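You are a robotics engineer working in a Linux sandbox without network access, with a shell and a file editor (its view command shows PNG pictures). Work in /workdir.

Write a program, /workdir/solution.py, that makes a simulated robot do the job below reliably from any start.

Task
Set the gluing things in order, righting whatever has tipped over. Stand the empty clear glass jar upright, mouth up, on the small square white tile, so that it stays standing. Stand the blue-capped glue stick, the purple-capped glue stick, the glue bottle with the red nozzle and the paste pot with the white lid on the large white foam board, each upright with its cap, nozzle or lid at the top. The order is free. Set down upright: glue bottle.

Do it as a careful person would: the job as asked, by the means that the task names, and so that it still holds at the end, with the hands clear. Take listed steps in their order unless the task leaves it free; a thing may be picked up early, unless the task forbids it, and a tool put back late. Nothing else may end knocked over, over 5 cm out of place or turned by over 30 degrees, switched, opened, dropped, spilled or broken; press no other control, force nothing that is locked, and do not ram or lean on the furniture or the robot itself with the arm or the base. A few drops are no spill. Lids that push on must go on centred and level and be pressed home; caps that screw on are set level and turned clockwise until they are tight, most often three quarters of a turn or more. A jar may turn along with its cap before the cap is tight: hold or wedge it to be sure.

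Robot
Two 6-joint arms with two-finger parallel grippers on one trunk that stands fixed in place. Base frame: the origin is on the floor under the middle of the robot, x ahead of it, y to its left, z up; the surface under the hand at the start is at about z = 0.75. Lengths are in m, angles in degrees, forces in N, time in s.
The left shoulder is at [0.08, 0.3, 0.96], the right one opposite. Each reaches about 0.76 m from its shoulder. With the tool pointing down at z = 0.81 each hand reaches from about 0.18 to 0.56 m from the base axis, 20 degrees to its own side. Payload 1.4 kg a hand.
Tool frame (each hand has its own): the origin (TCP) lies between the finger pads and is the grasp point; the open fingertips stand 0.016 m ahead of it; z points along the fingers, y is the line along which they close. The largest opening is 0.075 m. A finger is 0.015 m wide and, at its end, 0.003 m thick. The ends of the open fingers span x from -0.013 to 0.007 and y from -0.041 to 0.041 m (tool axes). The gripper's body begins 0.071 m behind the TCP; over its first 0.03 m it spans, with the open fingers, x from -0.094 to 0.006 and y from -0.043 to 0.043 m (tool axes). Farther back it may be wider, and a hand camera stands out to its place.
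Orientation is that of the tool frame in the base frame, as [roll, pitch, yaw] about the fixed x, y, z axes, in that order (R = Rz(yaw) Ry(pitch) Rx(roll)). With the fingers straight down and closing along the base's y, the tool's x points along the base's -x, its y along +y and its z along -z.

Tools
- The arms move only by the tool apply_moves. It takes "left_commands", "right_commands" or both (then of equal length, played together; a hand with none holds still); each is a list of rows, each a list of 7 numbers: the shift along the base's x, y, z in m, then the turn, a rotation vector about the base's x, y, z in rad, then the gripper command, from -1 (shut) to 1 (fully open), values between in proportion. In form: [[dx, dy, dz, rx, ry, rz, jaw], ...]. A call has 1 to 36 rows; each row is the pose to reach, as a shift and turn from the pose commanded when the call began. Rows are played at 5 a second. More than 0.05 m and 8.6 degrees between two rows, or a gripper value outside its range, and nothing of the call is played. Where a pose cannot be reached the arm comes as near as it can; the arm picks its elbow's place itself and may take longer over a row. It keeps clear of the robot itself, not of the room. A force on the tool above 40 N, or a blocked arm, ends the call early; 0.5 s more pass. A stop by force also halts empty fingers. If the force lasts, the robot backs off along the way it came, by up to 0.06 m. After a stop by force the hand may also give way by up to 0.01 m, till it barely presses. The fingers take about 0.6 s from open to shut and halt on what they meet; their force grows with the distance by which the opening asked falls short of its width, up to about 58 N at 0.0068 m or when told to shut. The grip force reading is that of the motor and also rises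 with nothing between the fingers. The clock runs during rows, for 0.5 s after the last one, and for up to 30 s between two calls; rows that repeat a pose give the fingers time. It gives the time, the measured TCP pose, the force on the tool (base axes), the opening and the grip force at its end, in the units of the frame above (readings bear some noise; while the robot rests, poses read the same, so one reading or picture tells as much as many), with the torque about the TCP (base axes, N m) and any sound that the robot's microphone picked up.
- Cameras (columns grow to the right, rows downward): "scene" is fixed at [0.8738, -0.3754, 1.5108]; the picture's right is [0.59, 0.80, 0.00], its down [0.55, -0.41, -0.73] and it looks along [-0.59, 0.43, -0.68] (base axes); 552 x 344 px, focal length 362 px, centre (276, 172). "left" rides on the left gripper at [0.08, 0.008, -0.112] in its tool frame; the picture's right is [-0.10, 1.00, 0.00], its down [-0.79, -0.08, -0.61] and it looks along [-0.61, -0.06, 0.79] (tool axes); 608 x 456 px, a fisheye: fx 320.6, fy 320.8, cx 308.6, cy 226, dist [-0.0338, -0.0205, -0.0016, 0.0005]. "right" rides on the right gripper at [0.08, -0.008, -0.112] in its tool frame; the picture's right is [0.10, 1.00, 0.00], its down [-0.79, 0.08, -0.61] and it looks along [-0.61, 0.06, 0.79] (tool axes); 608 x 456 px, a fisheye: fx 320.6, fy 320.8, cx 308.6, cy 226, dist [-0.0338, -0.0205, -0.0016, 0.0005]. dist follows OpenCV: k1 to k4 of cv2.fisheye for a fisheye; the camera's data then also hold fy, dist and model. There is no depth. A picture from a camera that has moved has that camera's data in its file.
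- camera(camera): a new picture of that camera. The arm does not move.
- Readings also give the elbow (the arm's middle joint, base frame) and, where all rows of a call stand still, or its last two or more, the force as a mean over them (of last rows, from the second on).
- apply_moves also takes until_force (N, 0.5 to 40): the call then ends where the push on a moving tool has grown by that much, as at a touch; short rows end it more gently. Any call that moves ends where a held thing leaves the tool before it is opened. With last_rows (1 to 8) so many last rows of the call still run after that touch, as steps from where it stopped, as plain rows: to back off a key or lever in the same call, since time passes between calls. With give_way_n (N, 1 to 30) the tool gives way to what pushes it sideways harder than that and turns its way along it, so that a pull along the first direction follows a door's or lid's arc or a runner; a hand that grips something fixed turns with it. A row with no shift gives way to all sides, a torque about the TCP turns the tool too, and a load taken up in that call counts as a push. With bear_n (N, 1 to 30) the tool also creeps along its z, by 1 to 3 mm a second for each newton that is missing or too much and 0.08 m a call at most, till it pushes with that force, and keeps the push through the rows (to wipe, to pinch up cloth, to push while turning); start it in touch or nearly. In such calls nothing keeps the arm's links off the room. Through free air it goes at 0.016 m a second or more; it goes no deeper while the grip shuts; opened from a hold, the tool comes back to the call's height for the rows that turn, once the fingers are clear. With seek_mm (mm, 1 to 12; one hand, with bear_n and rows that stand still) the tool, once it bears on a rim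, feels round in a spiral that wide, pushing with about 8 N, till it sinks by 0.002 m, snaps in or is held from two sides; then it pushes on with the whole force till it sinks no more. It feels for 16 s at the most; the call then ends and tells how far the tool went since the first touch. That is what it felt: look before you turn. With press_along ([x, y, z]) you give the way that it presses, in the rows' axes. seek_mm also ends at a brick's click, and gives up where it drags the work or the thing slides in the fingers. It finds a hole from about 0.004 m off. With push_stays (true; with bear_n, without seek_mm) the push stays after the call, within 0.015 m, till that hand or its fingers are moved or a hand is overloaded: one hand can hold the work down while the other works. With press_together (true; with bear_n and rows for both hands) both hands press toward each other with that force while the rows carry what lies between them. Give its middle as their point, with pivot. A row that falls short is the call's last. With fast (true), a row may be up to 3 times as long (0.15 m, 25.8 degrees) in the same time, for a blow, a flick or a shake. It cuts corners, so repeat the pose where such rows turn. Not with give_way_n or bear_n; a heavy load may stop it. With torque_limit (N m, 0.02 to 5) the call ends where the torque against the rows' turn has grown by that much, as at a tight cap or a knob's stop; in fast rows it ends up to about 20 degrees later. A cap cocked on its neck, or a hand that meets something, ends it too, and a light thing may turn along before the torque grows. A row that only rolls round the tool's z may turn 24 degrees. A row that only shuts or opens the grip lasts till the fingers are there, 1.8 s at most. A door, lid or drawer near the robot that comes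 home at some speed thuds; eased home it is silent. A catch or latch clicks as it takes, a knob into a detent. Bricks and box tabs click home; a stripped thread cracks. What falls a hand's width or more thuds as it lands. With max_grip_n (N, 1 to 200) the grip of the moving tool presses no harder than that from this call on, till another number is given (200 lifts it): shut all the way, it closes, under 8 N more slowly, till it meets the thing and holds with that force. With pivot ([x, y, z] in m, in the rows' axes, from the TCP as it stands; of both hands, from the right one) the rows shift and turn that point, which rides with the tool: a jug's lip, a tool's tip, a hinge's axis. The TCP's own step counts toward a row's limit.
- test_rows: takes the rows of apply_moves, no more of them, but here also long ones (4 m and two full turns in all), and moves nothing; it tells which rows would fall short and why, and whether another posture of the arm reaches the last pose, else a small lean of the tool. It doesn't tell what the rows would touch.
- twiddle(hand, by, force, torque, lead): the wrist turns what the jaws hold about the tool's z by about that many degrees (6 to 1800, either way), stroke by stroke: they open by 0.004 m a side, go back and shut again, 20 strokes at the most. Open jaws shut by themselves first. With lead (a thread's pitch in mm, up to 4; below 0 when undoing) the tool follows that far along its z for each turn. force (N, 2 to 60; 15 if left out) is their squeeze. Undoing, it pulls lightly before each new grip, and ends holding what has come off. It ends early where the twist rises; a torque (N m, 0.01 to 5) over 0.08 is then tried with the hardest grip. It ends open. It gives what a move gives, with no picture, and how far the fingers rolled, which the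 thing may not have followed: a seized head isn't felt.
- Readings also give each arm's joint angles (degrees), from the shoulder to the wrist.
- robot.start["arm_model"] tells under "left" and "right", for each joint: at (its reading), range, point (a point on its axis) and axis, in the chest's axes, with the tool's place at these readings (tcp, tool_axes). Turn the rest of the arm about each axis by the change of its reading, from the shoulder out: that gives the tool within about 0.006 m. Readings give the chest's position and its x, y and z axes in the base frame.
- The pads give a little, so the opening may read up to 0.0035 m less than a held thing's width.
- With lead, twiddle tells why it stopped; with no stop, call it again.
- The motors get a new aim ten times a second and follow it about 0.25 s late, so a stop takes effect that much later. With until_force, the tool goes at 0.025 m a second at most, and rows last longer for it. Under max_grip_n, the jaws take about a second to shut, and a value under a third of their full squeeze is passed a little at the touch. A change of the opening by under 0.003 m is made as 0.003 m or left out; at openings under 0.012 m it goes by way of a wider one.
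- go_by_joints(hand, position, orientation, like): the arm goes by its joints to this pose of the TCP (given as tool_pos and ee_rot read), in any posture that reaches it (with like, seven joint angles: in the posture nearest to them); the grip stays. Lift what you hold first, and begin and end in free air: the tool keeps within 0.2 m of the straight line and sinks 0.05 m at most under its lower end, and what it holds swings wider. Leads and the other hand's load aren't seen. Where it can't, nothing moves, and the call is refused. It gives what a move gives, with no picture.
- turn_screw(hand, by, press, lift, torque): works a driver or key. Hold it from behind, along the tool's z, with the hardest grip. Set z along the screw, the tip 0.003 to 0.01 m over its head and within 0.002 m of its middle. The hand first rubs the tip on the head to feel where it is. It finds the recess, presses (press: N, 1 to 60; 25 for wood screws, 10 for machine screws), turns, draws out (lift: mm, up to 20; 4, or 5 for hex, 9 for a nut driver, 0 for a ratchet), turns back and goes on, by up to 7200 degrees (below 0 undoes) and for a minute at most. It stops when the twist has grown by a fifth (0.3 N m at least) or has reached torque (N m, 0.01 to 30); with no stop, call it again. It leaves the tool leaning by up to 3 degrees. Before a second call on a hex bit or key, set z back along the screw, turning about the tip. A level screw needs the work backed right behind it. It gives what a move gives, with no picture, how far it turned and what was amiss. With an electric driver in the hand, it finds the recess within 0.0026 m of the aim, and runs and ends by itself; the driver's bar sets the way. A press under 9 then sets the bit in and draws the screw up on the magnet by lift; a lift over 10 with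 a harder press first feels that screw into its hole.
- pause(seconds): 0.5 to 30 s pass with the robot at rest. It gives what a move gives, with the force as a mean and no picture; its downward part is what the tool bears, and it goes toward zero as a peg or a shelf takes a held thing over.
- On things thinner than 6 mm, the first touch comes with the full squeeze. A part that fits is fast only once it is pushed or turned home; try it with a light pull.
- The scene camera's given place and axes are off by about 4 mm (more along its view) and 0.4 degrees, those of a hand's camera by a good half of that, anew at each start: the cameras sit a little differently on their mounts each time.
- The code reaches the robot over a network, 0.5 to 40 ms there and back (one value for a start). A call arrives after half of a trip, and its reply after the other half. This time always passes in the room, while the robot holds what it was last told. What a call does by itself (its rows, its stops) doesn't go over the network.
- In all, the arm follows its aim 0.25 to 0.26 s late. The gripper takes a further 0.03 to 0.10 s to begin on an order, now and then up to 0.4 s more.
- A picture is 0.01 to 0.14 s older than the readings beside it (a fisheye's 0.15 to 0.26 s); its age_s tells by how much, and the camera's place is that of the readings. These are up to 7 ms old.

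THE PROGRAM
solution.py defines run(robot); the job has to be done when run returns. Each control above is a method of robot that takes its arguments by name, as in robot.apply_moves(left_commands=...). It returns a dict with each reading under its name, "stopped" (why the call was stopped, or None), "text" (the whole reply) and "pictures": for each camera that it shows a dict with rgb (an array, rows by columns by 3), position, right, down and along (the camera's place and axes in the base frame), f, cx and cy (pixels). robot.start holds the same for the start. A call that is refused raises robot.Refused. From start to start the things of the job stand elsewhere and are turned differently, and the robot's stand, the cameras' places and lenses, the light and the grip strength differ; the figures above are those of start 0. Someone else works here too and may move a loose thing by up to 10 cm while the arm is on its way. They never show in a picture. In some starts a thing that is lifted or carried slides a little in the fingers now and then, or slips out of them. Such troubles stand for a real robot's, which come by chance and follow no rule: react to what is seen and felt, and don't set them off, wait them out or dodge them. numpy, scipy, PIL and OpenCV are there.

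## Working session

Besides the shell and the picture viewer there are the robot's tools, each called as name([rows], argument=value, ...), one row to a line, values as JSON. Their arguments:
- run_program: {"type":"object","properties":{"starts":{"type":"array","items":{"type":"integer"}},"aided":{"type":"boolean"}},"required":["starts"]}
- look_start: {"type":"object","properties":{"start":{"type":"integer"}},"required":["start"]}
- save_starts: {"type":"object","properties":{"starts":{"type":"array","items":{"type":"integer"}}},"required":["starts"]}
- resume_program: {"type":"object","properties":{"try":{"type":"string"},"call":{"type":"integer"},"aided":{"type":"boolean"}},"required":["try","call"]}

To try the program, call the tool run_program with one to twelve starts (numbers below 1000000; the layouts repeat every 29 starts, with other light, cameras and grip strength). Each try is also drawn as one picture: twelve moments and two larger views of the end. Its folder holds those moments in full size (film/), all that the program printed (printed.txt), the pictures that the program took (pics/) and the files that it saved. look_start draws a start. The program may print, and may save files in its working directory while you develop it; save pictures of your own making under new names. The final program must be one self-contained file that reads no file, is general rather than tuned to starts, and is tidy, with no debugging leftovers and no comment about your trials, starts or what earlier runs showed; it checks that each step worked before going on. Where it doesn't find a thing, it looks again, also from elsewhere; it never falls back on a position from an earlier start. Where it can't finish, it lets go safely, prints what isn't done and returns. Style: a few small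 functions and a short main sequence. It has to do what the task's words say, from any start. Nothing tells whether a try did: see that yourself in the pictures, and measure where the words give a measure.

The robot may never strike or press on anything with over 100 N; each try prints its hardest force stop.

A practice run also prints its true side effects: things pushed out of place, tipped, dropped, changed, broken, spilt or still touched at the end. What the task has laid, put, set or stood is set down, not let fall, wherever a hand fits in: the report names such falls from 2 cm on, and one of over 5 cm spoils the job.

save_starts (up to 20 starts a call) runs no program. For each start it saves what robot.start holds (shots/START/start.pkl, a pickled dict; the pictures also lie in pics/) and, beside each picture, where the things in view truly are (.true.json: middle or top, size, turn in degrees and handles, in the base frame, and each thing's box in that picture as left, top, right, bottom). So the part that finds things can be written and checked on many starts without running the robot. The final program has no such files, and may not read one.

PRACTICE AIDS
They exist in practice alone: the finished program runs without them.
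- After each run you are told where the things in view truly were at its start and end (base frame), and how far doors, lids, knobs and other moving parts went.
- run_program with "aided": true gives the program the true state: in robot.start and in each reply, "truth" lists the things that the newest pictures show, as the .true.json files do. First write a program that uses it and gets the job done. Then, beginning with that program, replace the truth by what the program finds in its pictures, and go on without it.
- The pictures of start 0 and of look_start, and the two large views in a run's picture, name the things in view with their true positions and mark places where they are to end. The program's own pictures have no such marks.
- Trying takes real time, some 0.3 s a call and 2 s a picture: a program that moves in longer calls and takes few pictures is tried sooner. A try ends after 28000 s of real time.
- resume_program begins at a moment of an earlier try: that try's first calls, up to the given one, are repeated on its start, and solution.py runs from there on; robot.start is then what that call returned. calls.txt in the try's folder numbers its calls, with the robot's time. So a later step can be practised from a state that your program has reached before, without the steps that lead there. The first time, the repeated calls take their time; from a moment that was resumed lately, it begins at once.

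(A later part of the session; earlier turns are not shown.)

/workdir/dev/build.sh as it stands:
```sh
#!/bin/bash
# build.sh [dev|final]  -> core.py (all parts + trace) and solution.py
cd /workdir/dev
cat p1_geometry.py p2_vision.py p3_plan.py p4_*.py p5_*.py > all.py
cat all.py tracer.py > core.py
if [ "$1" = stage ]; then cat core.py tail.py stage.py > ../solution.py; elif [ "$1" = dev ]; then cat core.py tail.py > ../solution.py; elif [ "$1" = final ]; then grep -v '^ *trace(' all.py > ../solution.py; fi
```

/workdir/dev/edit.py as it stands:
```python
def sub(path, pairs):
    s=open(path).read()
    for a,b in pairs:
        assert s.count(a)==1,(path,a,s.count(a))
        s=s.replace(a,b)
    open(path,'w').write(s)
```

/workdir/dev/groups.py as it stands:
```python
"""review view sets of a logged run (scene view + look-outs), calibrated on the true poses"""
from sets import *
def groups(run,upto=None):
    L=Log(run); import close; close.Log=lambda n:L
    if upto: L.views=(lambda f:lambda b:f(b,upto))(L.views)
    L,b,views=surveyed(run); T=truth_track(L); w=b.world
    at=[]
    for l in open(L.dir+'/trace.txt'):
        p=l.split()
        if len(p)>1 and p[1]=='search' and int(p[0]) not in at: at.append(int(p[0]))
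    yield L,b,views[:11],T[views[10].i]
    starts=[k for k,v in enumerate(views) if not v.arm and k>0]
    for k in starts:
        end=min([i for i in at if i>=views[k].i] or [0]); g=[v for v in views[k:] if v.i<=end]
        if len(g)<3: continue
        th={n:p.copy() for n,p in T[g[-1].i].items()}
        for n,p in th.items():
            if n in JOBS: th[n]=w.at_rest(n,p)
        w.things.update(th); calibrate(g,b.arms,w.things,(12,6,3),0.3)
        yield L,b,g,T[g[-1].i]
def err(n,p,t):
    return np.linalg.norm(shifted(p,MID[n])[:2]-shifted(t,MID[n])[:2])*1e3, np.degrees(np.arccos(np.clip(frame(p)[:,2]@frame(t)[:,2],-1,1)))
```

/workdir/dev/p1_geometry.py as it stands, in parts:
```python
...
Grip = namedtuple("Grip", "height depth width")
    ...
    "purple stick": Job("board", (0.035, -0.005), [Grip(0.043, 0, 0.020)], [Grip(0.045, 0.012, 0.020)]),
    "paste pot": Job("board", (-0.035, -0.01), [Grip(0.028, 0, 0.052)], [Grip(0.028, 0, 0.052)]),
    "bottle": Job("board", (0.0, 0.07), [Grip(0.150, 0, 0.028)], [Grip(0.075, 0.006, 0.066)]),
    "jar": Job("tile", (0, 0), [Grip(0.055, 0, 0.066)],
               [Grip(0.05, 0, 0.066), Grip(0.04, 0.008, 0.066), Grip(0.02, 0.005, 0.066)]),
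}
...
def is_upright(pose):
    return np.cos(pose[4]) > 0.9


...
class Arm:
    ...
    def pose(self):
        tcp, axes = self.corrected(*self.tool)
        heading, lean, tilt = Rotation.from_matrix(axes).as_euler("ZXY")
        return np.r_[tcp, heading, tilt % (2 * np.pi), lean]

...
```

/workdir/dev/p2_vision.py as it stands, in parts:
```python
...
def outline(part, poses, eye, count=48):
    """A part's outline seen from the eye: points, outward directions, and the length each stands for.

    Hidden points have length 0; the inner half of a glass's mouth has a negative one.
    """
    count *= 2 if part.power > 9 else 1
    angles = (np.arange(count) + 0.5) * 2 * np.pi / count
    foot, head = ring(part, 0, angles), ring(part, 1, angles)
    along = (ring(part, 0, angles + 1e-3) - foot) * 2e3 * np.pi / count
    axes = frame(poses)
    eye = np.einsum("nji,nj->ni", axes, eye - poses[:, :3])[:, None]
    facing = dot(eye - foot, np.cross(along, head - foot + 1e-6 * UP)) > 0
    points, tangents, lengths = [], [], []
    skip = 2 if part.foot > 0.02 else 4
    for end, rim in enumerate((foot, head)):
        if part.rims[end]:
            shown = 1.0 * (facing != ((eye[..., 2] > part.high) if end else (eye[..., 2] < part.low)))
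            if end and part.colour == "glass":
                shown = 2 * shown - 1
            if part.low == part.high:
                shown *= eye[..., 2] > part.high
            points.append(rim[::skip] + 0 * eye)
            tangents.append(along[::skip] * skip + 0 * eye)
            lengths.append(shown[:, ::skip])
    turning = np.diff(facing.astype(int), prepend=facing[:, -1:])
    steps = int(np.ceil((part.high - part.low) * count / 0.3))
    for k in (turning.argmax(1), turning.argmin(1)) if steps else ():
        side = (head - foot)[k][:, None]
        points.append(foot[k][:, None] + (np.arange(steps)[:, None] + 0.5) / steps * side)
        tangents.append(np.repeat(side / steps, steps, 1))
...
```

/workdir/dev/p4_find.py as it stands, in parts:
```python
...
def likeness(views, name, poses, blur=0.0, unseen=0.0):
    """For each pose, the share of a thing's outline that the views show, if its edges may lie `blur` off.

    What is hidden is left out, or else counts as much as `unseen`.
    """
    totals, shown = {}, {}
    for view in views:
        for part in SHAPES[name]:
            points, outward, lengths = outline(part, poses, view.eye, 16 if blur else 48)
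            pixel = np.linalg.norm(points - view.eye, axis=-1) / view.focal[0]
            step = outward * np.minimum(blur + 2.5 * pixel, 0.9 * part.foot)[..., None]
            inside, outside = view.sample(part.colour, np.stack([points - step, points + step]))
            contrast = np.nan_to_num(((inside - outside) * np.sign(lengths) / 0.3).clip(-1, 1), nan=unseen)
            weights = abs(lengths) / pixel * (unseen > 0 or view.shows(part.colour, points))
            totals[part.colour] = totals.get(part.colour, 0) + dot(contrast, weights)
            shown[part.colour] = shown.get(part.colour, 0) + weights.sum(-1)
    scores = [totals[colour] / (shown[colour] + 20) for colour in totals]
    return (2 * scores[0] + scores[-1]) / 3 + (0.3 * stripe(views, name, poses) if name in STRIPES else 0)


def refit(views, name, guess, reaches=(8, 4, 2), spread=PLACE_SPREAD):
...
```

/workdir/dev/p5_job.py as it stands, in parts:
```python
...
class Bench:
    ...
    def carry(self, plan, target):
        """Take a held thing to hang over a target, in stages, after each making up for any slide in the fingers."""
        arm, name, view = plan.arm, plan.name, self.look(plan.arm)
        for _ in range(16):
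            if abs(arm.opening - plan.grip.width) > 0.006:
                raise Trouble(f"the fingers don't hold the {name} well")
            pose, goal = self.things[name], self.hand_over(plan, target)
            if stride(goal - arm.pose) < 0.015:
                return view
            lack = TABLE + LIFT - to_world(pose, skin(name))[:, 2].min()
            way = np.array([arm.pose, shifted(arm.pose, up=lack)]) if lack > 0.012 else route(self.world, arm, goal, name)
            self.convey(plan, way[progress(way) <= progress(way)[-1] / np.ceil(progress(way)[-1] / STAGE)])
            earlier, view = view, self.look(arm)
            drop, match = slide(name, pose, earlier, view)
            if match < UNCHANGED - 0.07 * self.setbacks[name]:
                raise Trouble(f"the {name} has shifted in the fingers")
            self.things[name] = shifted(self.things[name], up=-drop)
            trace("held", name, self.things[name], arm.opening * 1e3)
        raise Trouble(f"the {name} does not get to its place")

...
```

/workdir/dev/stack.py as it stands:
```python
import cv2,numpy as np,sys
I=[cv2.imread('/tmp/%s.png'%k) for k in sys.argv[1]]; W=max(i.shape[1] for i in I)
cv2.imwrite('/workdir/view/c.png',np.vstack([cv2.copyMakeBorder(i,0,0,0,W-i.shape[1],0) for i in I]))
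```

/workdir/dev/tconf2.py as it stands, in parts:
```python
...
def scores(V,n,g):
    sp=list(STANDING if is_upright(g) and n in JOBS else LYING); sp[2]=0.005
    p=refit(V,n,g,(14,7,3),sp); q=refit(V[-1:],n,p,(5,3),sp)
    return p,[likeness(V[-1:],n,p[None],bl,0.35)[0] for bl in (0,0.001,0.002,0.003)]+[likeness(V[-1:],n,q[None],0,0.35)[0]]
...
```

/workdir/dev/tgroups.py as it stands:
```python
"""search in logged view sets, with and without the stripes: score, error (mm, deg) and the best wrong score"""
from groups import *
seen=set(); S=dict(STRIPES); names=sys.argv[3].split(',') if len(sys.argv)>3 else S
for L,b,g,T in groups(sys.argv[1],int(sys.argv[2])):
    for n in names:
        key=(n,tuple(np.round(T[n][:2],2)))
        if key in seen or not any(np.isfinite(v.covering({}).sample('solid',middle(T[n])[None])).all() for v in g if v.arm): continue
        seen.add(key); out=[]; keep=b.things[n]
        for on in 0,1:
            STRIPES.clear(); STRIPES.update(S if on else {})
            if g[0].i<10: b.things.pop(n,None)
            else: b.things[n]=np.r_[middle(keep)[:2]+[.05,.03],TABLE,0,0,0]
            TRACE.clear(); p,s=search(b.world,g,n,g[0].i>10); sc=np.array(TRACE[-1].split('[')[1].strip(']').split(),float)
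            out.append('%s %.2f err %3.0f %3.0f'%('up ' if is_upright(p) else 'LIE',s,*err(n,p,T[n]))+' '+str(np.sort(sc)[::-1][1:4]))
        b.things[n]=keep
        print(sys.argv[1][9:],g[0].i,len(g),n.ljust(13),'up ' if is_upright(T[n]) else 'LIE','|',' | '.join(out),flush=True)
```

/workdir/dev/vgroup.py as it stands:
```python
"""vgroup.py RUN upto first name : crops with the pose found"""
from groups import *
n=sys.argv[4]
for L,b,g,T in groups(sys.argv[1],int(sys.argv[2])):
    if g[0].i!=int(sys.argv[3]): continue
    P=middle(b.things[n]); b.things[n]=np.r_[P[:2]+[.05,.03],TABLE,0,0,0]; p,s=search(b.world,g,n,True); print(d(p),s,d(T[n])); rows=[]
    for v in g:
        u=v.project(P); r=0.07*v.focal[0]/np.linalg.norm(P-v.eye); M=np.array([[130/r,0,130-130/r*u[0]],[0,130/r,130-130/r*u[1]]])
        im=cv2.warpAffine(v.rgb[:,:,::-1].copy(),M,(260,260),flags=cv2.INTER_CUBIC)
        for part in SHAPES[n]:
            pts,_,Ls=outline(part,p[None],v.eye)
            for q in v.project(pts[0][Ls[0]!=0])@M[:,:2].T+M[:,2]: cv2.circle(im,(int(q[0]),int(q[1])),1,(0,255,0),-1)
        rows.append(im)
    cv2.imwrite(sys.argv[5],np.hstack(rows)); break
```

```bash
cd /workdir/dev; python - <<'EOF'
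from edit import sub
sub('p2_vision.py',[("shown *= eye[..., 2] > part.high\n","shown *= (eye[..., 2] > part.high) & is_upright(poses)[:, None]\n"),
("""    Hidden points have length 0; the inner half of a glass's mouth has a negative one.
""","""    Hidden points, and those of a flat top that is turned from the light, have length 0.
    The inner half of a glass's mouth has a negative one.
""")])
sub('p1_geometry.py',[("return np.cos(pose[4]) > 0.9","return np.cos(pose[..., 4]) > 0.9")])
sub('p4_find.py',[("""    scores = [totals[colour] / (shown[colour] + 20) for colour in totals]
""","""    scores = [totals[colour] / (shown[colour] + 20) for colour in totals]
    if name == "paste pot":
        scores[0] = np.where(is_upright(poses), scores[0], 0.7 * scores[-1])
""")])
EOF
./build.sh dev; python tgroups.py 014_start16 760 "paste pot"; python tgroups.py 014_start19 400 "paste pot";python vgroup.py 014_start19 400 240 "paste pot" /tmp/b.png; python vgroup.py 014_start16 300 198 "paste pot" /tmp/c.png; python stack.py bc; cat /tmp/tl/out1.txt | tail -n +10
```

```text
16 6 11 paste pot     up  | up  0.89 err   1   0 [0.36 0.23 0.21] | up  1.02 err   1   0 [0.36 0.23 0.21]
16 198 6 paste pot     LIE | up  0.59 err   4  94 [0.59 0.45 0.42] | LIE 0.69 err   3   6 [0.61 0.48 0.37]
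16 425 6 paste pot     LIE | up  0.34 err  20  94 [0.34 0.28 0.24] | up  0.38 err  46  94 [0.33 0.24 0.2 ]
19 6 11 paste pot     up  | up  0.91 err   1   0 [0.34 0.31 0.24] | up  1.06 err   1   0 [0.31 0.3  0.26]
19 240 6 paste pot     LIE | LIE 0.60 err   1 175 [0.52 0.5  0.41] | LIE 0.64 err   0 176 [0.63 0.56 0.54]
(0.504 -0.014 0.776 h277 t90 l0) 0.6427615524836743 (0.511 -0.064 0.778 h99 t94 l0)
(0.465 -0.090 0.776 h338 t90 l0) 0.6886116560840787 (0.463 -0.089 0.778 h-27 t94 l0)
012_start6 {'moves': 77} highest carry [47. 47.]
```

View /workdir/view/c.png

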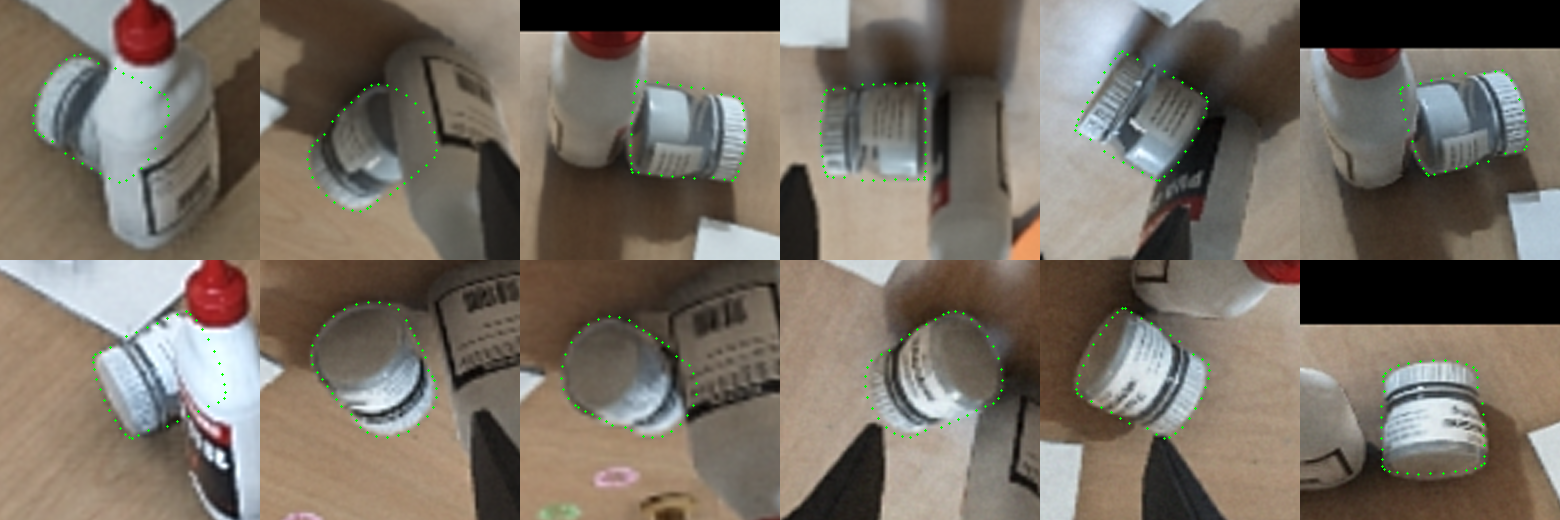

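```bash
cd /workdir/dev; for r in 011_start1 011_start3 011_start4 011_start6 012_start0 012_start5 012_start7 013_start10 013_start11 013_start13 013_start14 013_start15; do timeout 200 python tgroups.py $r 900; done > /tmp/tl/groups.txt 2>&1; cut -c1-32,73- /tmp/tl/groups.txt
```

```text
1 6 11 blue stick    up  | up  0.99 err   5   0 [0.98 0.23 0.22]
1 6 11 purple stick  up  | up  0.80 err   5   0 [0.35 0.33 0.33]
1 6 11 paste pot     up  | up  0.99 err   8   0 [0.31 0.3  0.22]
1 250 9 blue stick    up  | up  0.88 err   5   0 [0.74 0.26 0.23]
1 250 9 purple stick  up  | up  0.83 err   4   0 [0.7  0.27 0.24]
1 250 9 paste pot     up  | up  0.61 err   5   0 [0.2  0.16 0.14]
3 6 11 blue stick    up  | up  0.04 err   2   0 [0.4  0.36 0.32]
3 6 11 purple stick  up  | up  0.01 err   1   0 [0.35 0.34 0.24]
3 6 11 paste pot     up  | up  0.96 err   2   0 [0.3  0.26 0.23]
3 251 9 blue stick    up  | up  0.88 err   1   0 [0.88 0.21 0.19]
3 251 9 purple stick  up  | up  0.77 err   1   0 [0.24 0.22 0.16]
3 251 9 paste pot     up  | up  0.58 err   2   0 [0.2  0.2  0.19]
4 6 11 blue stick    up  | up  0.95 err   0   0 [0.32 0.26 0.23]
4 6 11 purple stick  up  | up  0.88 err   0   0 [0.42 0.41 0.38]
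4 6 11 paste pot     up  | up  0.01 err   1   0 [0.33 0.23 0.23]
4 253 7 blue stick    up  | up  0.85 err   2   0 [0.84 0.84 0.54]
4 253 7 purple stick  up  | up  0.91 err   1   0 [0.73 0.2  0.2 ]
4 253 7 paste pot     up  | up  0.59 err   1   0 [0.25 0.23 0.21]
6 6 11 blue stick    up  | up  0.06 err   2   0 [0.39 0.39 0.37]
6 6 11 purple stick  up  | up  0.97 err   2   0 [0.37 0.36 0.3 ]
6 6 11 paste pot     up  | up  0.96 err   2   0 [0.34 0.32 0.28]
6 169 6 blue stick    up  | up  0.82 err   2   0 [0.81 0.8  0.75]
6 169 6 purple stick  up  | up  0.87 err   3   0 [0.23 0.19 0.17]
6 169 6 paste pot     up  | up  0.52 err   2   0 [0.22 0.21 0.19]
0 6 11 blue stick    up  | up  0.11 err   2   0 [1.1  0.42 0.36]
0 6 11 purple stick  up  | up  0.01 err   3   0 [0.99 0.44 0.31]
0 6 11 paste pot     up  | up  0.05 err   1   0 [0.39 0.31 0.28]
0 261 6 blue stick    up  | up  0.66 err   2   0 [0.66 0.59 0.59]
0 261 6 purple stick  up  | up  0.66 err   2   0 [0.48 0.48 0.32]
0 261 6 paste pot     up  | up  0.44 err   3   0 [0.27 0.26 0.23]
5 6 11 blue stick    up  | up  0.04 err   1   0 [0.43 0.41 0.33]
5 6 11 purple stick  up  | up  0.92 err   0   0 [0.58 0.58 0.56]
5 6 11 paste pot     up  | up  0.92 err   1   0 [0.27 0.22 0.2 ]
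5 102 4 blue stick    up  | up  0.84 err   1   0 [0.55 0.47 0.34]
5 200 6 paste pot     up  | up  0.37 err  58   0 [0.36 0.29 0.26]
5 278 6 purple stick  up  | up  0.90 err   1   0 [0.36 0.33 0.24]
5 278 6 paste pot     up  | up  0.45 err   1   0 [0.32 0.21 0.19]
7 6 11 blue stick    up  | up  0.94 err   1   0 [0.43 0.41 0.39]
7 6 11 purple stick  up  | up  0.93 err   0   0 [0.4  0.34 0.31]
7 6 11 paste pot     up  | up  0.93 err   1   0 [0.28 0.24 0.24]
7 134 6 blue stick    up  | up  0.86 err   1   0 [0.37 0.32 0.31]
7 134 6 purple stick  up  | up  0.89 err   2   0 [0.26 0.25 0.24]
7 331 9 paste pot     up  | up  0.47 err   1   0 [0.18 0.12 0.1 ]
10 6 11 blue stick    up  | up  0.90 err   1   0 [0.88 0.42 0.39]
10 6 11 purple stick  up  | up  0.79 err   1   0 [0.43 0.33 0.28]
10 6 11 paste pot     up  | up  0.96 err   1   0 [0.34 0.25 0.25]
10 233 4 purple stick  up  | LIE 0.23 err 276  90 [0.15 0.13 0.11]
10 333 9 blue stick    up  | up  0.89 err   3   0 [0.88 0.65 0.31]
10 333 9 paste pot     up  | up  0.53 err   3   0 [0.2  0.15 0.14]
11 6 11 blue stick    up  | up  1.06 err   1   0 [0.43 0.4  0.33]
11 6 11 purple stick  up  | up  0.95 err   1   0 [0.41 0.41 0.39]
11 6 11 paste pot     up  | up  0.94 err   1   0 [0.26 0.24 0.24]
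11 106 4 blue stick    up  | up  0.80 err   2   0 [0.24 0.22 0.16]
11 283 6 purple stick  up  | up  0.69 err   1   0 [0.37 0.35 0.32]
11 283 6 paste pot     up  | up  0.56 err   2   0 [0.36 0.35 0.35]
13 6 11 blue stick    up  | up  1.06 err   1   0 [0.33 0.25 0.21]
13 6 11 purple stick  up  | up  0.99 err   1   0 [0.44 0.42 0.39]
13 6 11 paste pot     up  | up  1.05 err   1   0 [0.3  0.26 0.18]
13 290 4 blue stick    up  | up  0.58 err   4   0 [0.58 0.58 0.53]
13 290 4 purple stick  up  | up  0.48 err  28  90 [0.45 0.44 0.44]
13 290 4 paste pot     up  | LIE 0.37 err  54  90 [0.36 0.35 0.33]
14 6 11 blue stick    up  | up  0.94 err   3   0 [0.3  0.29 0.27]
14 6 11 purple stick  up  | up  0.86 err   3   0 [0.38 0.38 0.37]
14 6 11 paste pot     up  | up  1.01 err   4   0 [0.35 0.27 0.24]
14 287 25 blue stick    up  | up  0.94 err   4   0 [0.42 0.37 0.36]
14 287 25 purple stick  up  | up  0.78 err   4   0 [0.37 0.35 0.3 ]
14 287 25 paste pot     up  | up  0.58 err   5   0 [0.32 0.28 0.16]
15 6 11 blue stick    up  | up  1.04 err   1   0 [0.36 0.24 0.23]
15 6 11 purple stick  up  | up  1.01 err   1   0 [0.48 0.38 0.35]
15 6 11 paste pot     up  | up  1.05 err   1   0 [0.4  0.36 0.32]
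15 164 6 blue stick    up  | up  0.80 err   2   0 [0.8  0.75 0.69]
15 164 6 purple stick  up  | up  0.85 err   1   0 [0.77 0.48 0.28]
15 443 7 paste pot     up  | up  0.57 err   3   0 [0.32 0.29 0.28]
```

```bash
cd /workdir/runs; cat 01[1-4]*/trace.txt | awk '$2=="grip"{n=$3; v=$NF; printf "%s %.3f\n", n, v}' | sort | uniq -c; echo; cat 01[2-4]*/trace.txt | awk '$2=="held"{printf "%s %.0f\n", $3, $NF}' | sort | uniq -c; tail -n +10 /tmp/tl/out1.txt
```

```text
     23 blue 0.019
      1 blue 0.020
     22 bottle 0.029
      1 bottle 0.065
      3 jar 0.064
     13 jar 0.065
     36 jar 0.066
      1 paste 0.000
      1 paste 0.044
      1 paste 0.045
      1 paste 0.046
      1 paste 0.048
     17 paste 0.050
      4 paste 0.051
      1 paste 0.055
      1 purple 0.000
     21 purple 0.019
      1 purple 0.020

     38 blue 19
      6 blue 20
     33 bottle 29
      4 bottle 65
     14 jar 64
     35 jar 65
     79 jar 66
     22 paste 50
      9 paste 51
      4 paste 55
     29 purple 19
     10 purple 20
012_start6 {'moves': 77} highest carry [47. 47.]
012_start7 {'moves': 75} highest carry [47. 47.]
013_start1 2 jar(0.511 0.256 0.783 h67 t90 l0) | jar 0 no hand can get at the jar
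013_start1 {'moves': 75, 'no hand can get at the jar': 1} highest carry [47. 47.]
013_start10 {'moves': 74} highest carry [47. 47.]
013_start11 6 jar(0.500 0.210 0.783 h127 t90 l0) | jar 0 no hand can get at the jar
013_start11 {'moves': 73, 'no hand can get at the jar': 1} highest carry [47. 47.]
013_start13 {'moves': 74} highest carry [47. 47.]
```

```bash
cd /workdir/dev; python - <<'EOF'
from edit import sub
sub('p1_geometry.py',[("[Grip(0.028, 0, 0.052)], [Grip(0.028, 0, 0.052)]","[Grip(0.028, 0, 0.050)], [Grip(0.028, 0, 0.050)]"),
("[Grip(0.150, 0, 0.028)], [Grip(0.075, 0.006, 0.066)]","[Grip(0.150, 0, 0.029)], [Grip(0.075, 0.006, 0.065)]"),
("[Grip(0.055, 0, 0.066)],","[Grip(0.055, 0, 0.065)],"),
("[Grip(0.05, 0, 0.066), Grip(0.04, 0.008, 0.066), Grip(0.02, 0.005, 0.066)]","[Grip(0.05, 0, 0.065), Grip(0.04, 0.008, 0.065), Grip(0.02, 0.005, 0.065)]")])
sub('p5_job.py',[("plan.grip.width) > 0.006:","plan.grip.width) > 0.005:")])
EOF
./build.sh dev; timeout 300 python mock.py 3 | tail -3 | cut -c1-200
```

```text
search jar True 0 (0.4472 0.0888 0.7560 h29.7 t0.0 l-0) [0.72 0.55 0.13 0.13 0.07 0.14 0.18 0.19 0.16]
Not done: paste pot
calls 264 pics 86 robot s 625 cpu 82 {'jar': 1, 'bottle': 20, 'paste pot': 8, 'paint pot': 26, 'blue stick': 14, 'purple stick': 14, 'table': 13}
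```

```bash
cd /workdir/dev; cat mock.py | head -70; timeout 300 python mock.py 3 | grep -E "paste" | cut -c1-200 | head -30
```

```text
"""Kinematic stand-in for the robot, only for checking the program's logic."""
import copy, sys, time
from lay import *
import core
from core import *
from tplan import d
RGB={'white':(235,235,235),'solid':(170,170,170),'red':(190,45,45),'purple':(130,70,190),'blue':(45,85,170),'green':(45,140,65)}
class MArm(Arm):
    tcp=property(lambda s:s.tool[0],lambda s,v:setattr(s,'tool',(v,s.tool[1])))
    axes=property(lambda s:s.tool[1],lambda s,v:setattr(s,'tool',(s.tool[0],v)))
core.mouth_first=lambda v,n,p:p if n!='jar' or is_upright(p) or frame(p)[:,2]@frame(MOCK[0].things['jar'])[:,2]>0 else shifted(p,0.088)-[0,0,0,0,np.pi,0]
MOCK=[0]
core.slide=lambda *a:(0,1)
core.FRICTION[:]=0; core.camera_shift=lambda v:np.zeros(3)
class Mock:
    class Refused(Exception): pass
    def __init__(s,n,events=None):
        s.st=load(n); s.things=poses(truth(n)); rng=np.random.default_rng(n); s.events=events or (lambda m:None)
        s.start=s.st; s.arms={k:MArm(s,k) for k in('left','right')}; s.held={}; s.calls=0; s.pics=0; s.t=0; s.worst={}
        for a in s.arms.values(): a.adjust(rng.normal(size=8)*OFFSET_SPREAD*0.8)
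        s.rel={k:(s.arms[k].axes.T@(s.st['pictures'][k]['position']-s.arms[k].tcp),s.arms[k].axes.T@np.array([s.st['pictures'][k][q] for q in('right','down','along')]).T) for k in s.arms}
    def reply(s,stopped=None):
        r={'stopped':stopped,'text':'','time':s.t}; s.calls+=1
        for k,a in s.arms.items():
            r[k+'_tool_pos']=a.tcp.tolist(); r[k+'_ee_rot']=Rotation.from_matrix(a.axes).as_euler('xyz',degrees=True).tolist(); r[k+'_opening']=a.opening; r[k+'_wrist_force']=[0,0,0]; r[k+'_grip_force']=0
        return r
    def pause(s,seconds): s.t+=seconds; return s.reply()
    def drop(s,k):
        n=s.held.pop(k)[0]; p=s.things[n]; w=World(); w.things=s.things; fl=w.floor(p[None,:3])[0]
        print('   mock: released',n,d(p),'low %.1f mm'%((to_world(p,skin(n))[:,2].min()-fl)*1e3))
        if abs(wrap(p[4]))<0.3: p[4]=0;p[2]=fl
        else: p[4]=np.sign(wrap(p[4]))*np.pi/2;p[2]=fl+lying_height(n)
    def apply_moves(s,left_commands=None,right_commands=None,**o):
        k='left' if left_commands else 'right'; rows=np.array(left_commands or right_commands); a=s.arms[k]; t0,R0=a.tcp,a.axes; prev=np.zeros(7)
        assert len(rows)<=36
        for r in rows:
            assert np.linalg.norm(r[:3]-prev[:3])<=0.05,'long row'
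            assert (Rotation.from_rotvec(r[3:6])*Rotation.from_rotvec(prev[3:6]).inv()).magnitude()<=8.6*DEG,'turn row'
            prev=r; a.tcp=t0+r[:3]; a.axes=Rotation.from_rotvec(r[3:6]).as_matrix()@R0; s.t+=0.2
            tcp,R=a.corrected(a.tcp,a.axes)
            if linkage(a.sign,a.tcp,a.axes)[2]<-2*DEG: print('   mock: beyond limits',d(a.pose))
            want=(r[6]+1)*0.0375
            if k in s.held:
                n,p,z,w=s.held[k]; z=R@z; old=s.things[n]
                h=np.arctan2(z[1],z[0]) if abs(z[2])<0.9 else np.arctan2(R[1,1],R[0,1])-np.pi/2
                s.things[n]=np.r_[tcp+R@p,h,np.arccos(z[2].clip(-1,1)) if abs(z[2])<0.9 else 0,0]
                W=World(); W.things=s.things; q=s.things[n]; sink=W.floor(q[None,:3])[0]-to_world(q,skin(n))[:,2].min()
                if sink>0: q[2]+=sink; a.tcp=a.tcp+sink*UP
                if want>w: s.drop(k); a.opening=want
            else:
                if want<a.opening-1e-4:
                    for n,p in s.things.items():
                        if n in SUPPORTS: continue
                        line=tcp+np.linspace(-.037,.037,75)[:,None]*R[:,1]+np.array([0,0.006,0.012])[:,None,None]*R[:,2]; ins=(distance_to(n,p,line)<0.002).any(0)
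                        w=(ins.sum()-4)*1e-3
                        if w>max(want,0.008):
                            off=np.linspace(-.037,.037,75)[ins].mean(); print('   mock: gripped',n,'off %.1f mm, width %.0f'%(off*1e3,w*1e3)); p[:3]-=off*R[:,1]
                            s.held[k]=(n,R.T@(p[:3]-tcp),R.T@frame(p)[:,2],w); want=w; break
                a.opening=want
            c=tcp+HAND[:,:3]@R.T
            for n,p in s.things.items():
                if n in SUPPORTS or (k in s.held and s.held[k][0]==n): continue
                g=(distance_to(n,p,c)-HAND[:,3]).min(); s.worst[n]=min(s.worst.get(n,1),g)
            s.worst['table']=min(s.worst.get('table',1),(c[:,2]-HAND[:,3]).min()-TABLE)
        s.t+=0.5
        return s.reply(s.events(s))
    def camera(s,camera):
        s.pics+=1; pic=dict(s.st['pictures'][camera]); a=s.arms.get(camera)
        if a:
            p,R=s.rel[camera]; pic['position']=a.tcp+a.axes@p; pic['right'],pic['down'],pic['along']=(a.axes@R).T
search paste pot False 0 (0.3891 -0.0376 0.7500 h-1.3 t0.0 l-0) [0.75 0.55 0.14 0.13 0.46 0.43 0.43 0.41]
plan paste pot left 4.304 (0.3895 -0.0379 0.7780 h-30.0 t135.0 l0) (0.3445 -0.2472 0.7830 h-30.0 t135.0 l0)
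search paste pot True 0 (0.3883 -0.0374 0.7500 h6.5 t0.0 l-0) [ 0.94  0.78 -0.    0.13  0.2   0.49  0.58  0.42  0.28]
sight paste pot (0.3895 -0.0379 0.7500 h-30.0 t0.0 l0) (0.3876 -0.0370 0.7502 h-30.0 t-0.0 l0) 0.7628
sight paste pot (0.3876 -0.0370 0.7500 h-30.0 t-0.0 l0) (0.3890 -0.0378 0.7496 h-30.0 t0.0 l0) 0.6979
sight paste pot (0.3890 -0.0378 0.7500 h-30.0 t0.0 l0) (0.3887 -0.0377 0.7496 h-30.0 t0.0 l0) 0.2146
   mock: gripped paste pot off -0.5 mm, width 52
grip paste pot 0.052
held paste pot (0.3887 -0.0377 0.7890 h-30.0 t-0.0 l0) 52
held paste pot (0.3445 -0.2472 0.7950 h-30.0 t-0.0 l-0) 52
   mock: released paste pot (0.345 -0.248 0.754 h-30 t0 l0) low 0.0 mm
sight paste pot (0.3445 -0.2472 0.7550 h-30.0 t0.0 l0) (0.3434 -0.2461 0.7545 h-30.0 t-0.0 l-0) 0.6111
search paste pot True 0 (0.3449 -0.2471 0.7550 h-23.8 t-0.0 l0) [0.36 0.21 0.1  0.   0.03 0.07 0.12 0.08 0.12]
search paste pot True 0 (0.3445 -0.2476 0.7550 h-21.8 t-0.0 l0) [0.31 0.16 0.08 0.03 0.04 0.12 0.12 0.1  0.11]
search paste pot False 1 (0.3440 -0.2473 0.7550 h3.3 t-0.0 l0) [ 0.22  0.22  0.07  0.04 -0.03  0.17  0.19  0.15  0.1 ]
search paste pot False 3 (0.3441 -0.2479 0.7550 h-1.8 t-0.0 l-0) [0.21 0.21 0.01 0.21 0.03 0.16 0.18 0.11 0.14]
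The paste pot was not found.
Not done: paste pot
calls 264 pics 86 robot s 625 cpu 81 {'jar': 1, 'bottle': 20, 'paste pot': 8, 'paint pot': 26, 'blue stick': 14, 'purple stick': 14, 'table': 13}
```

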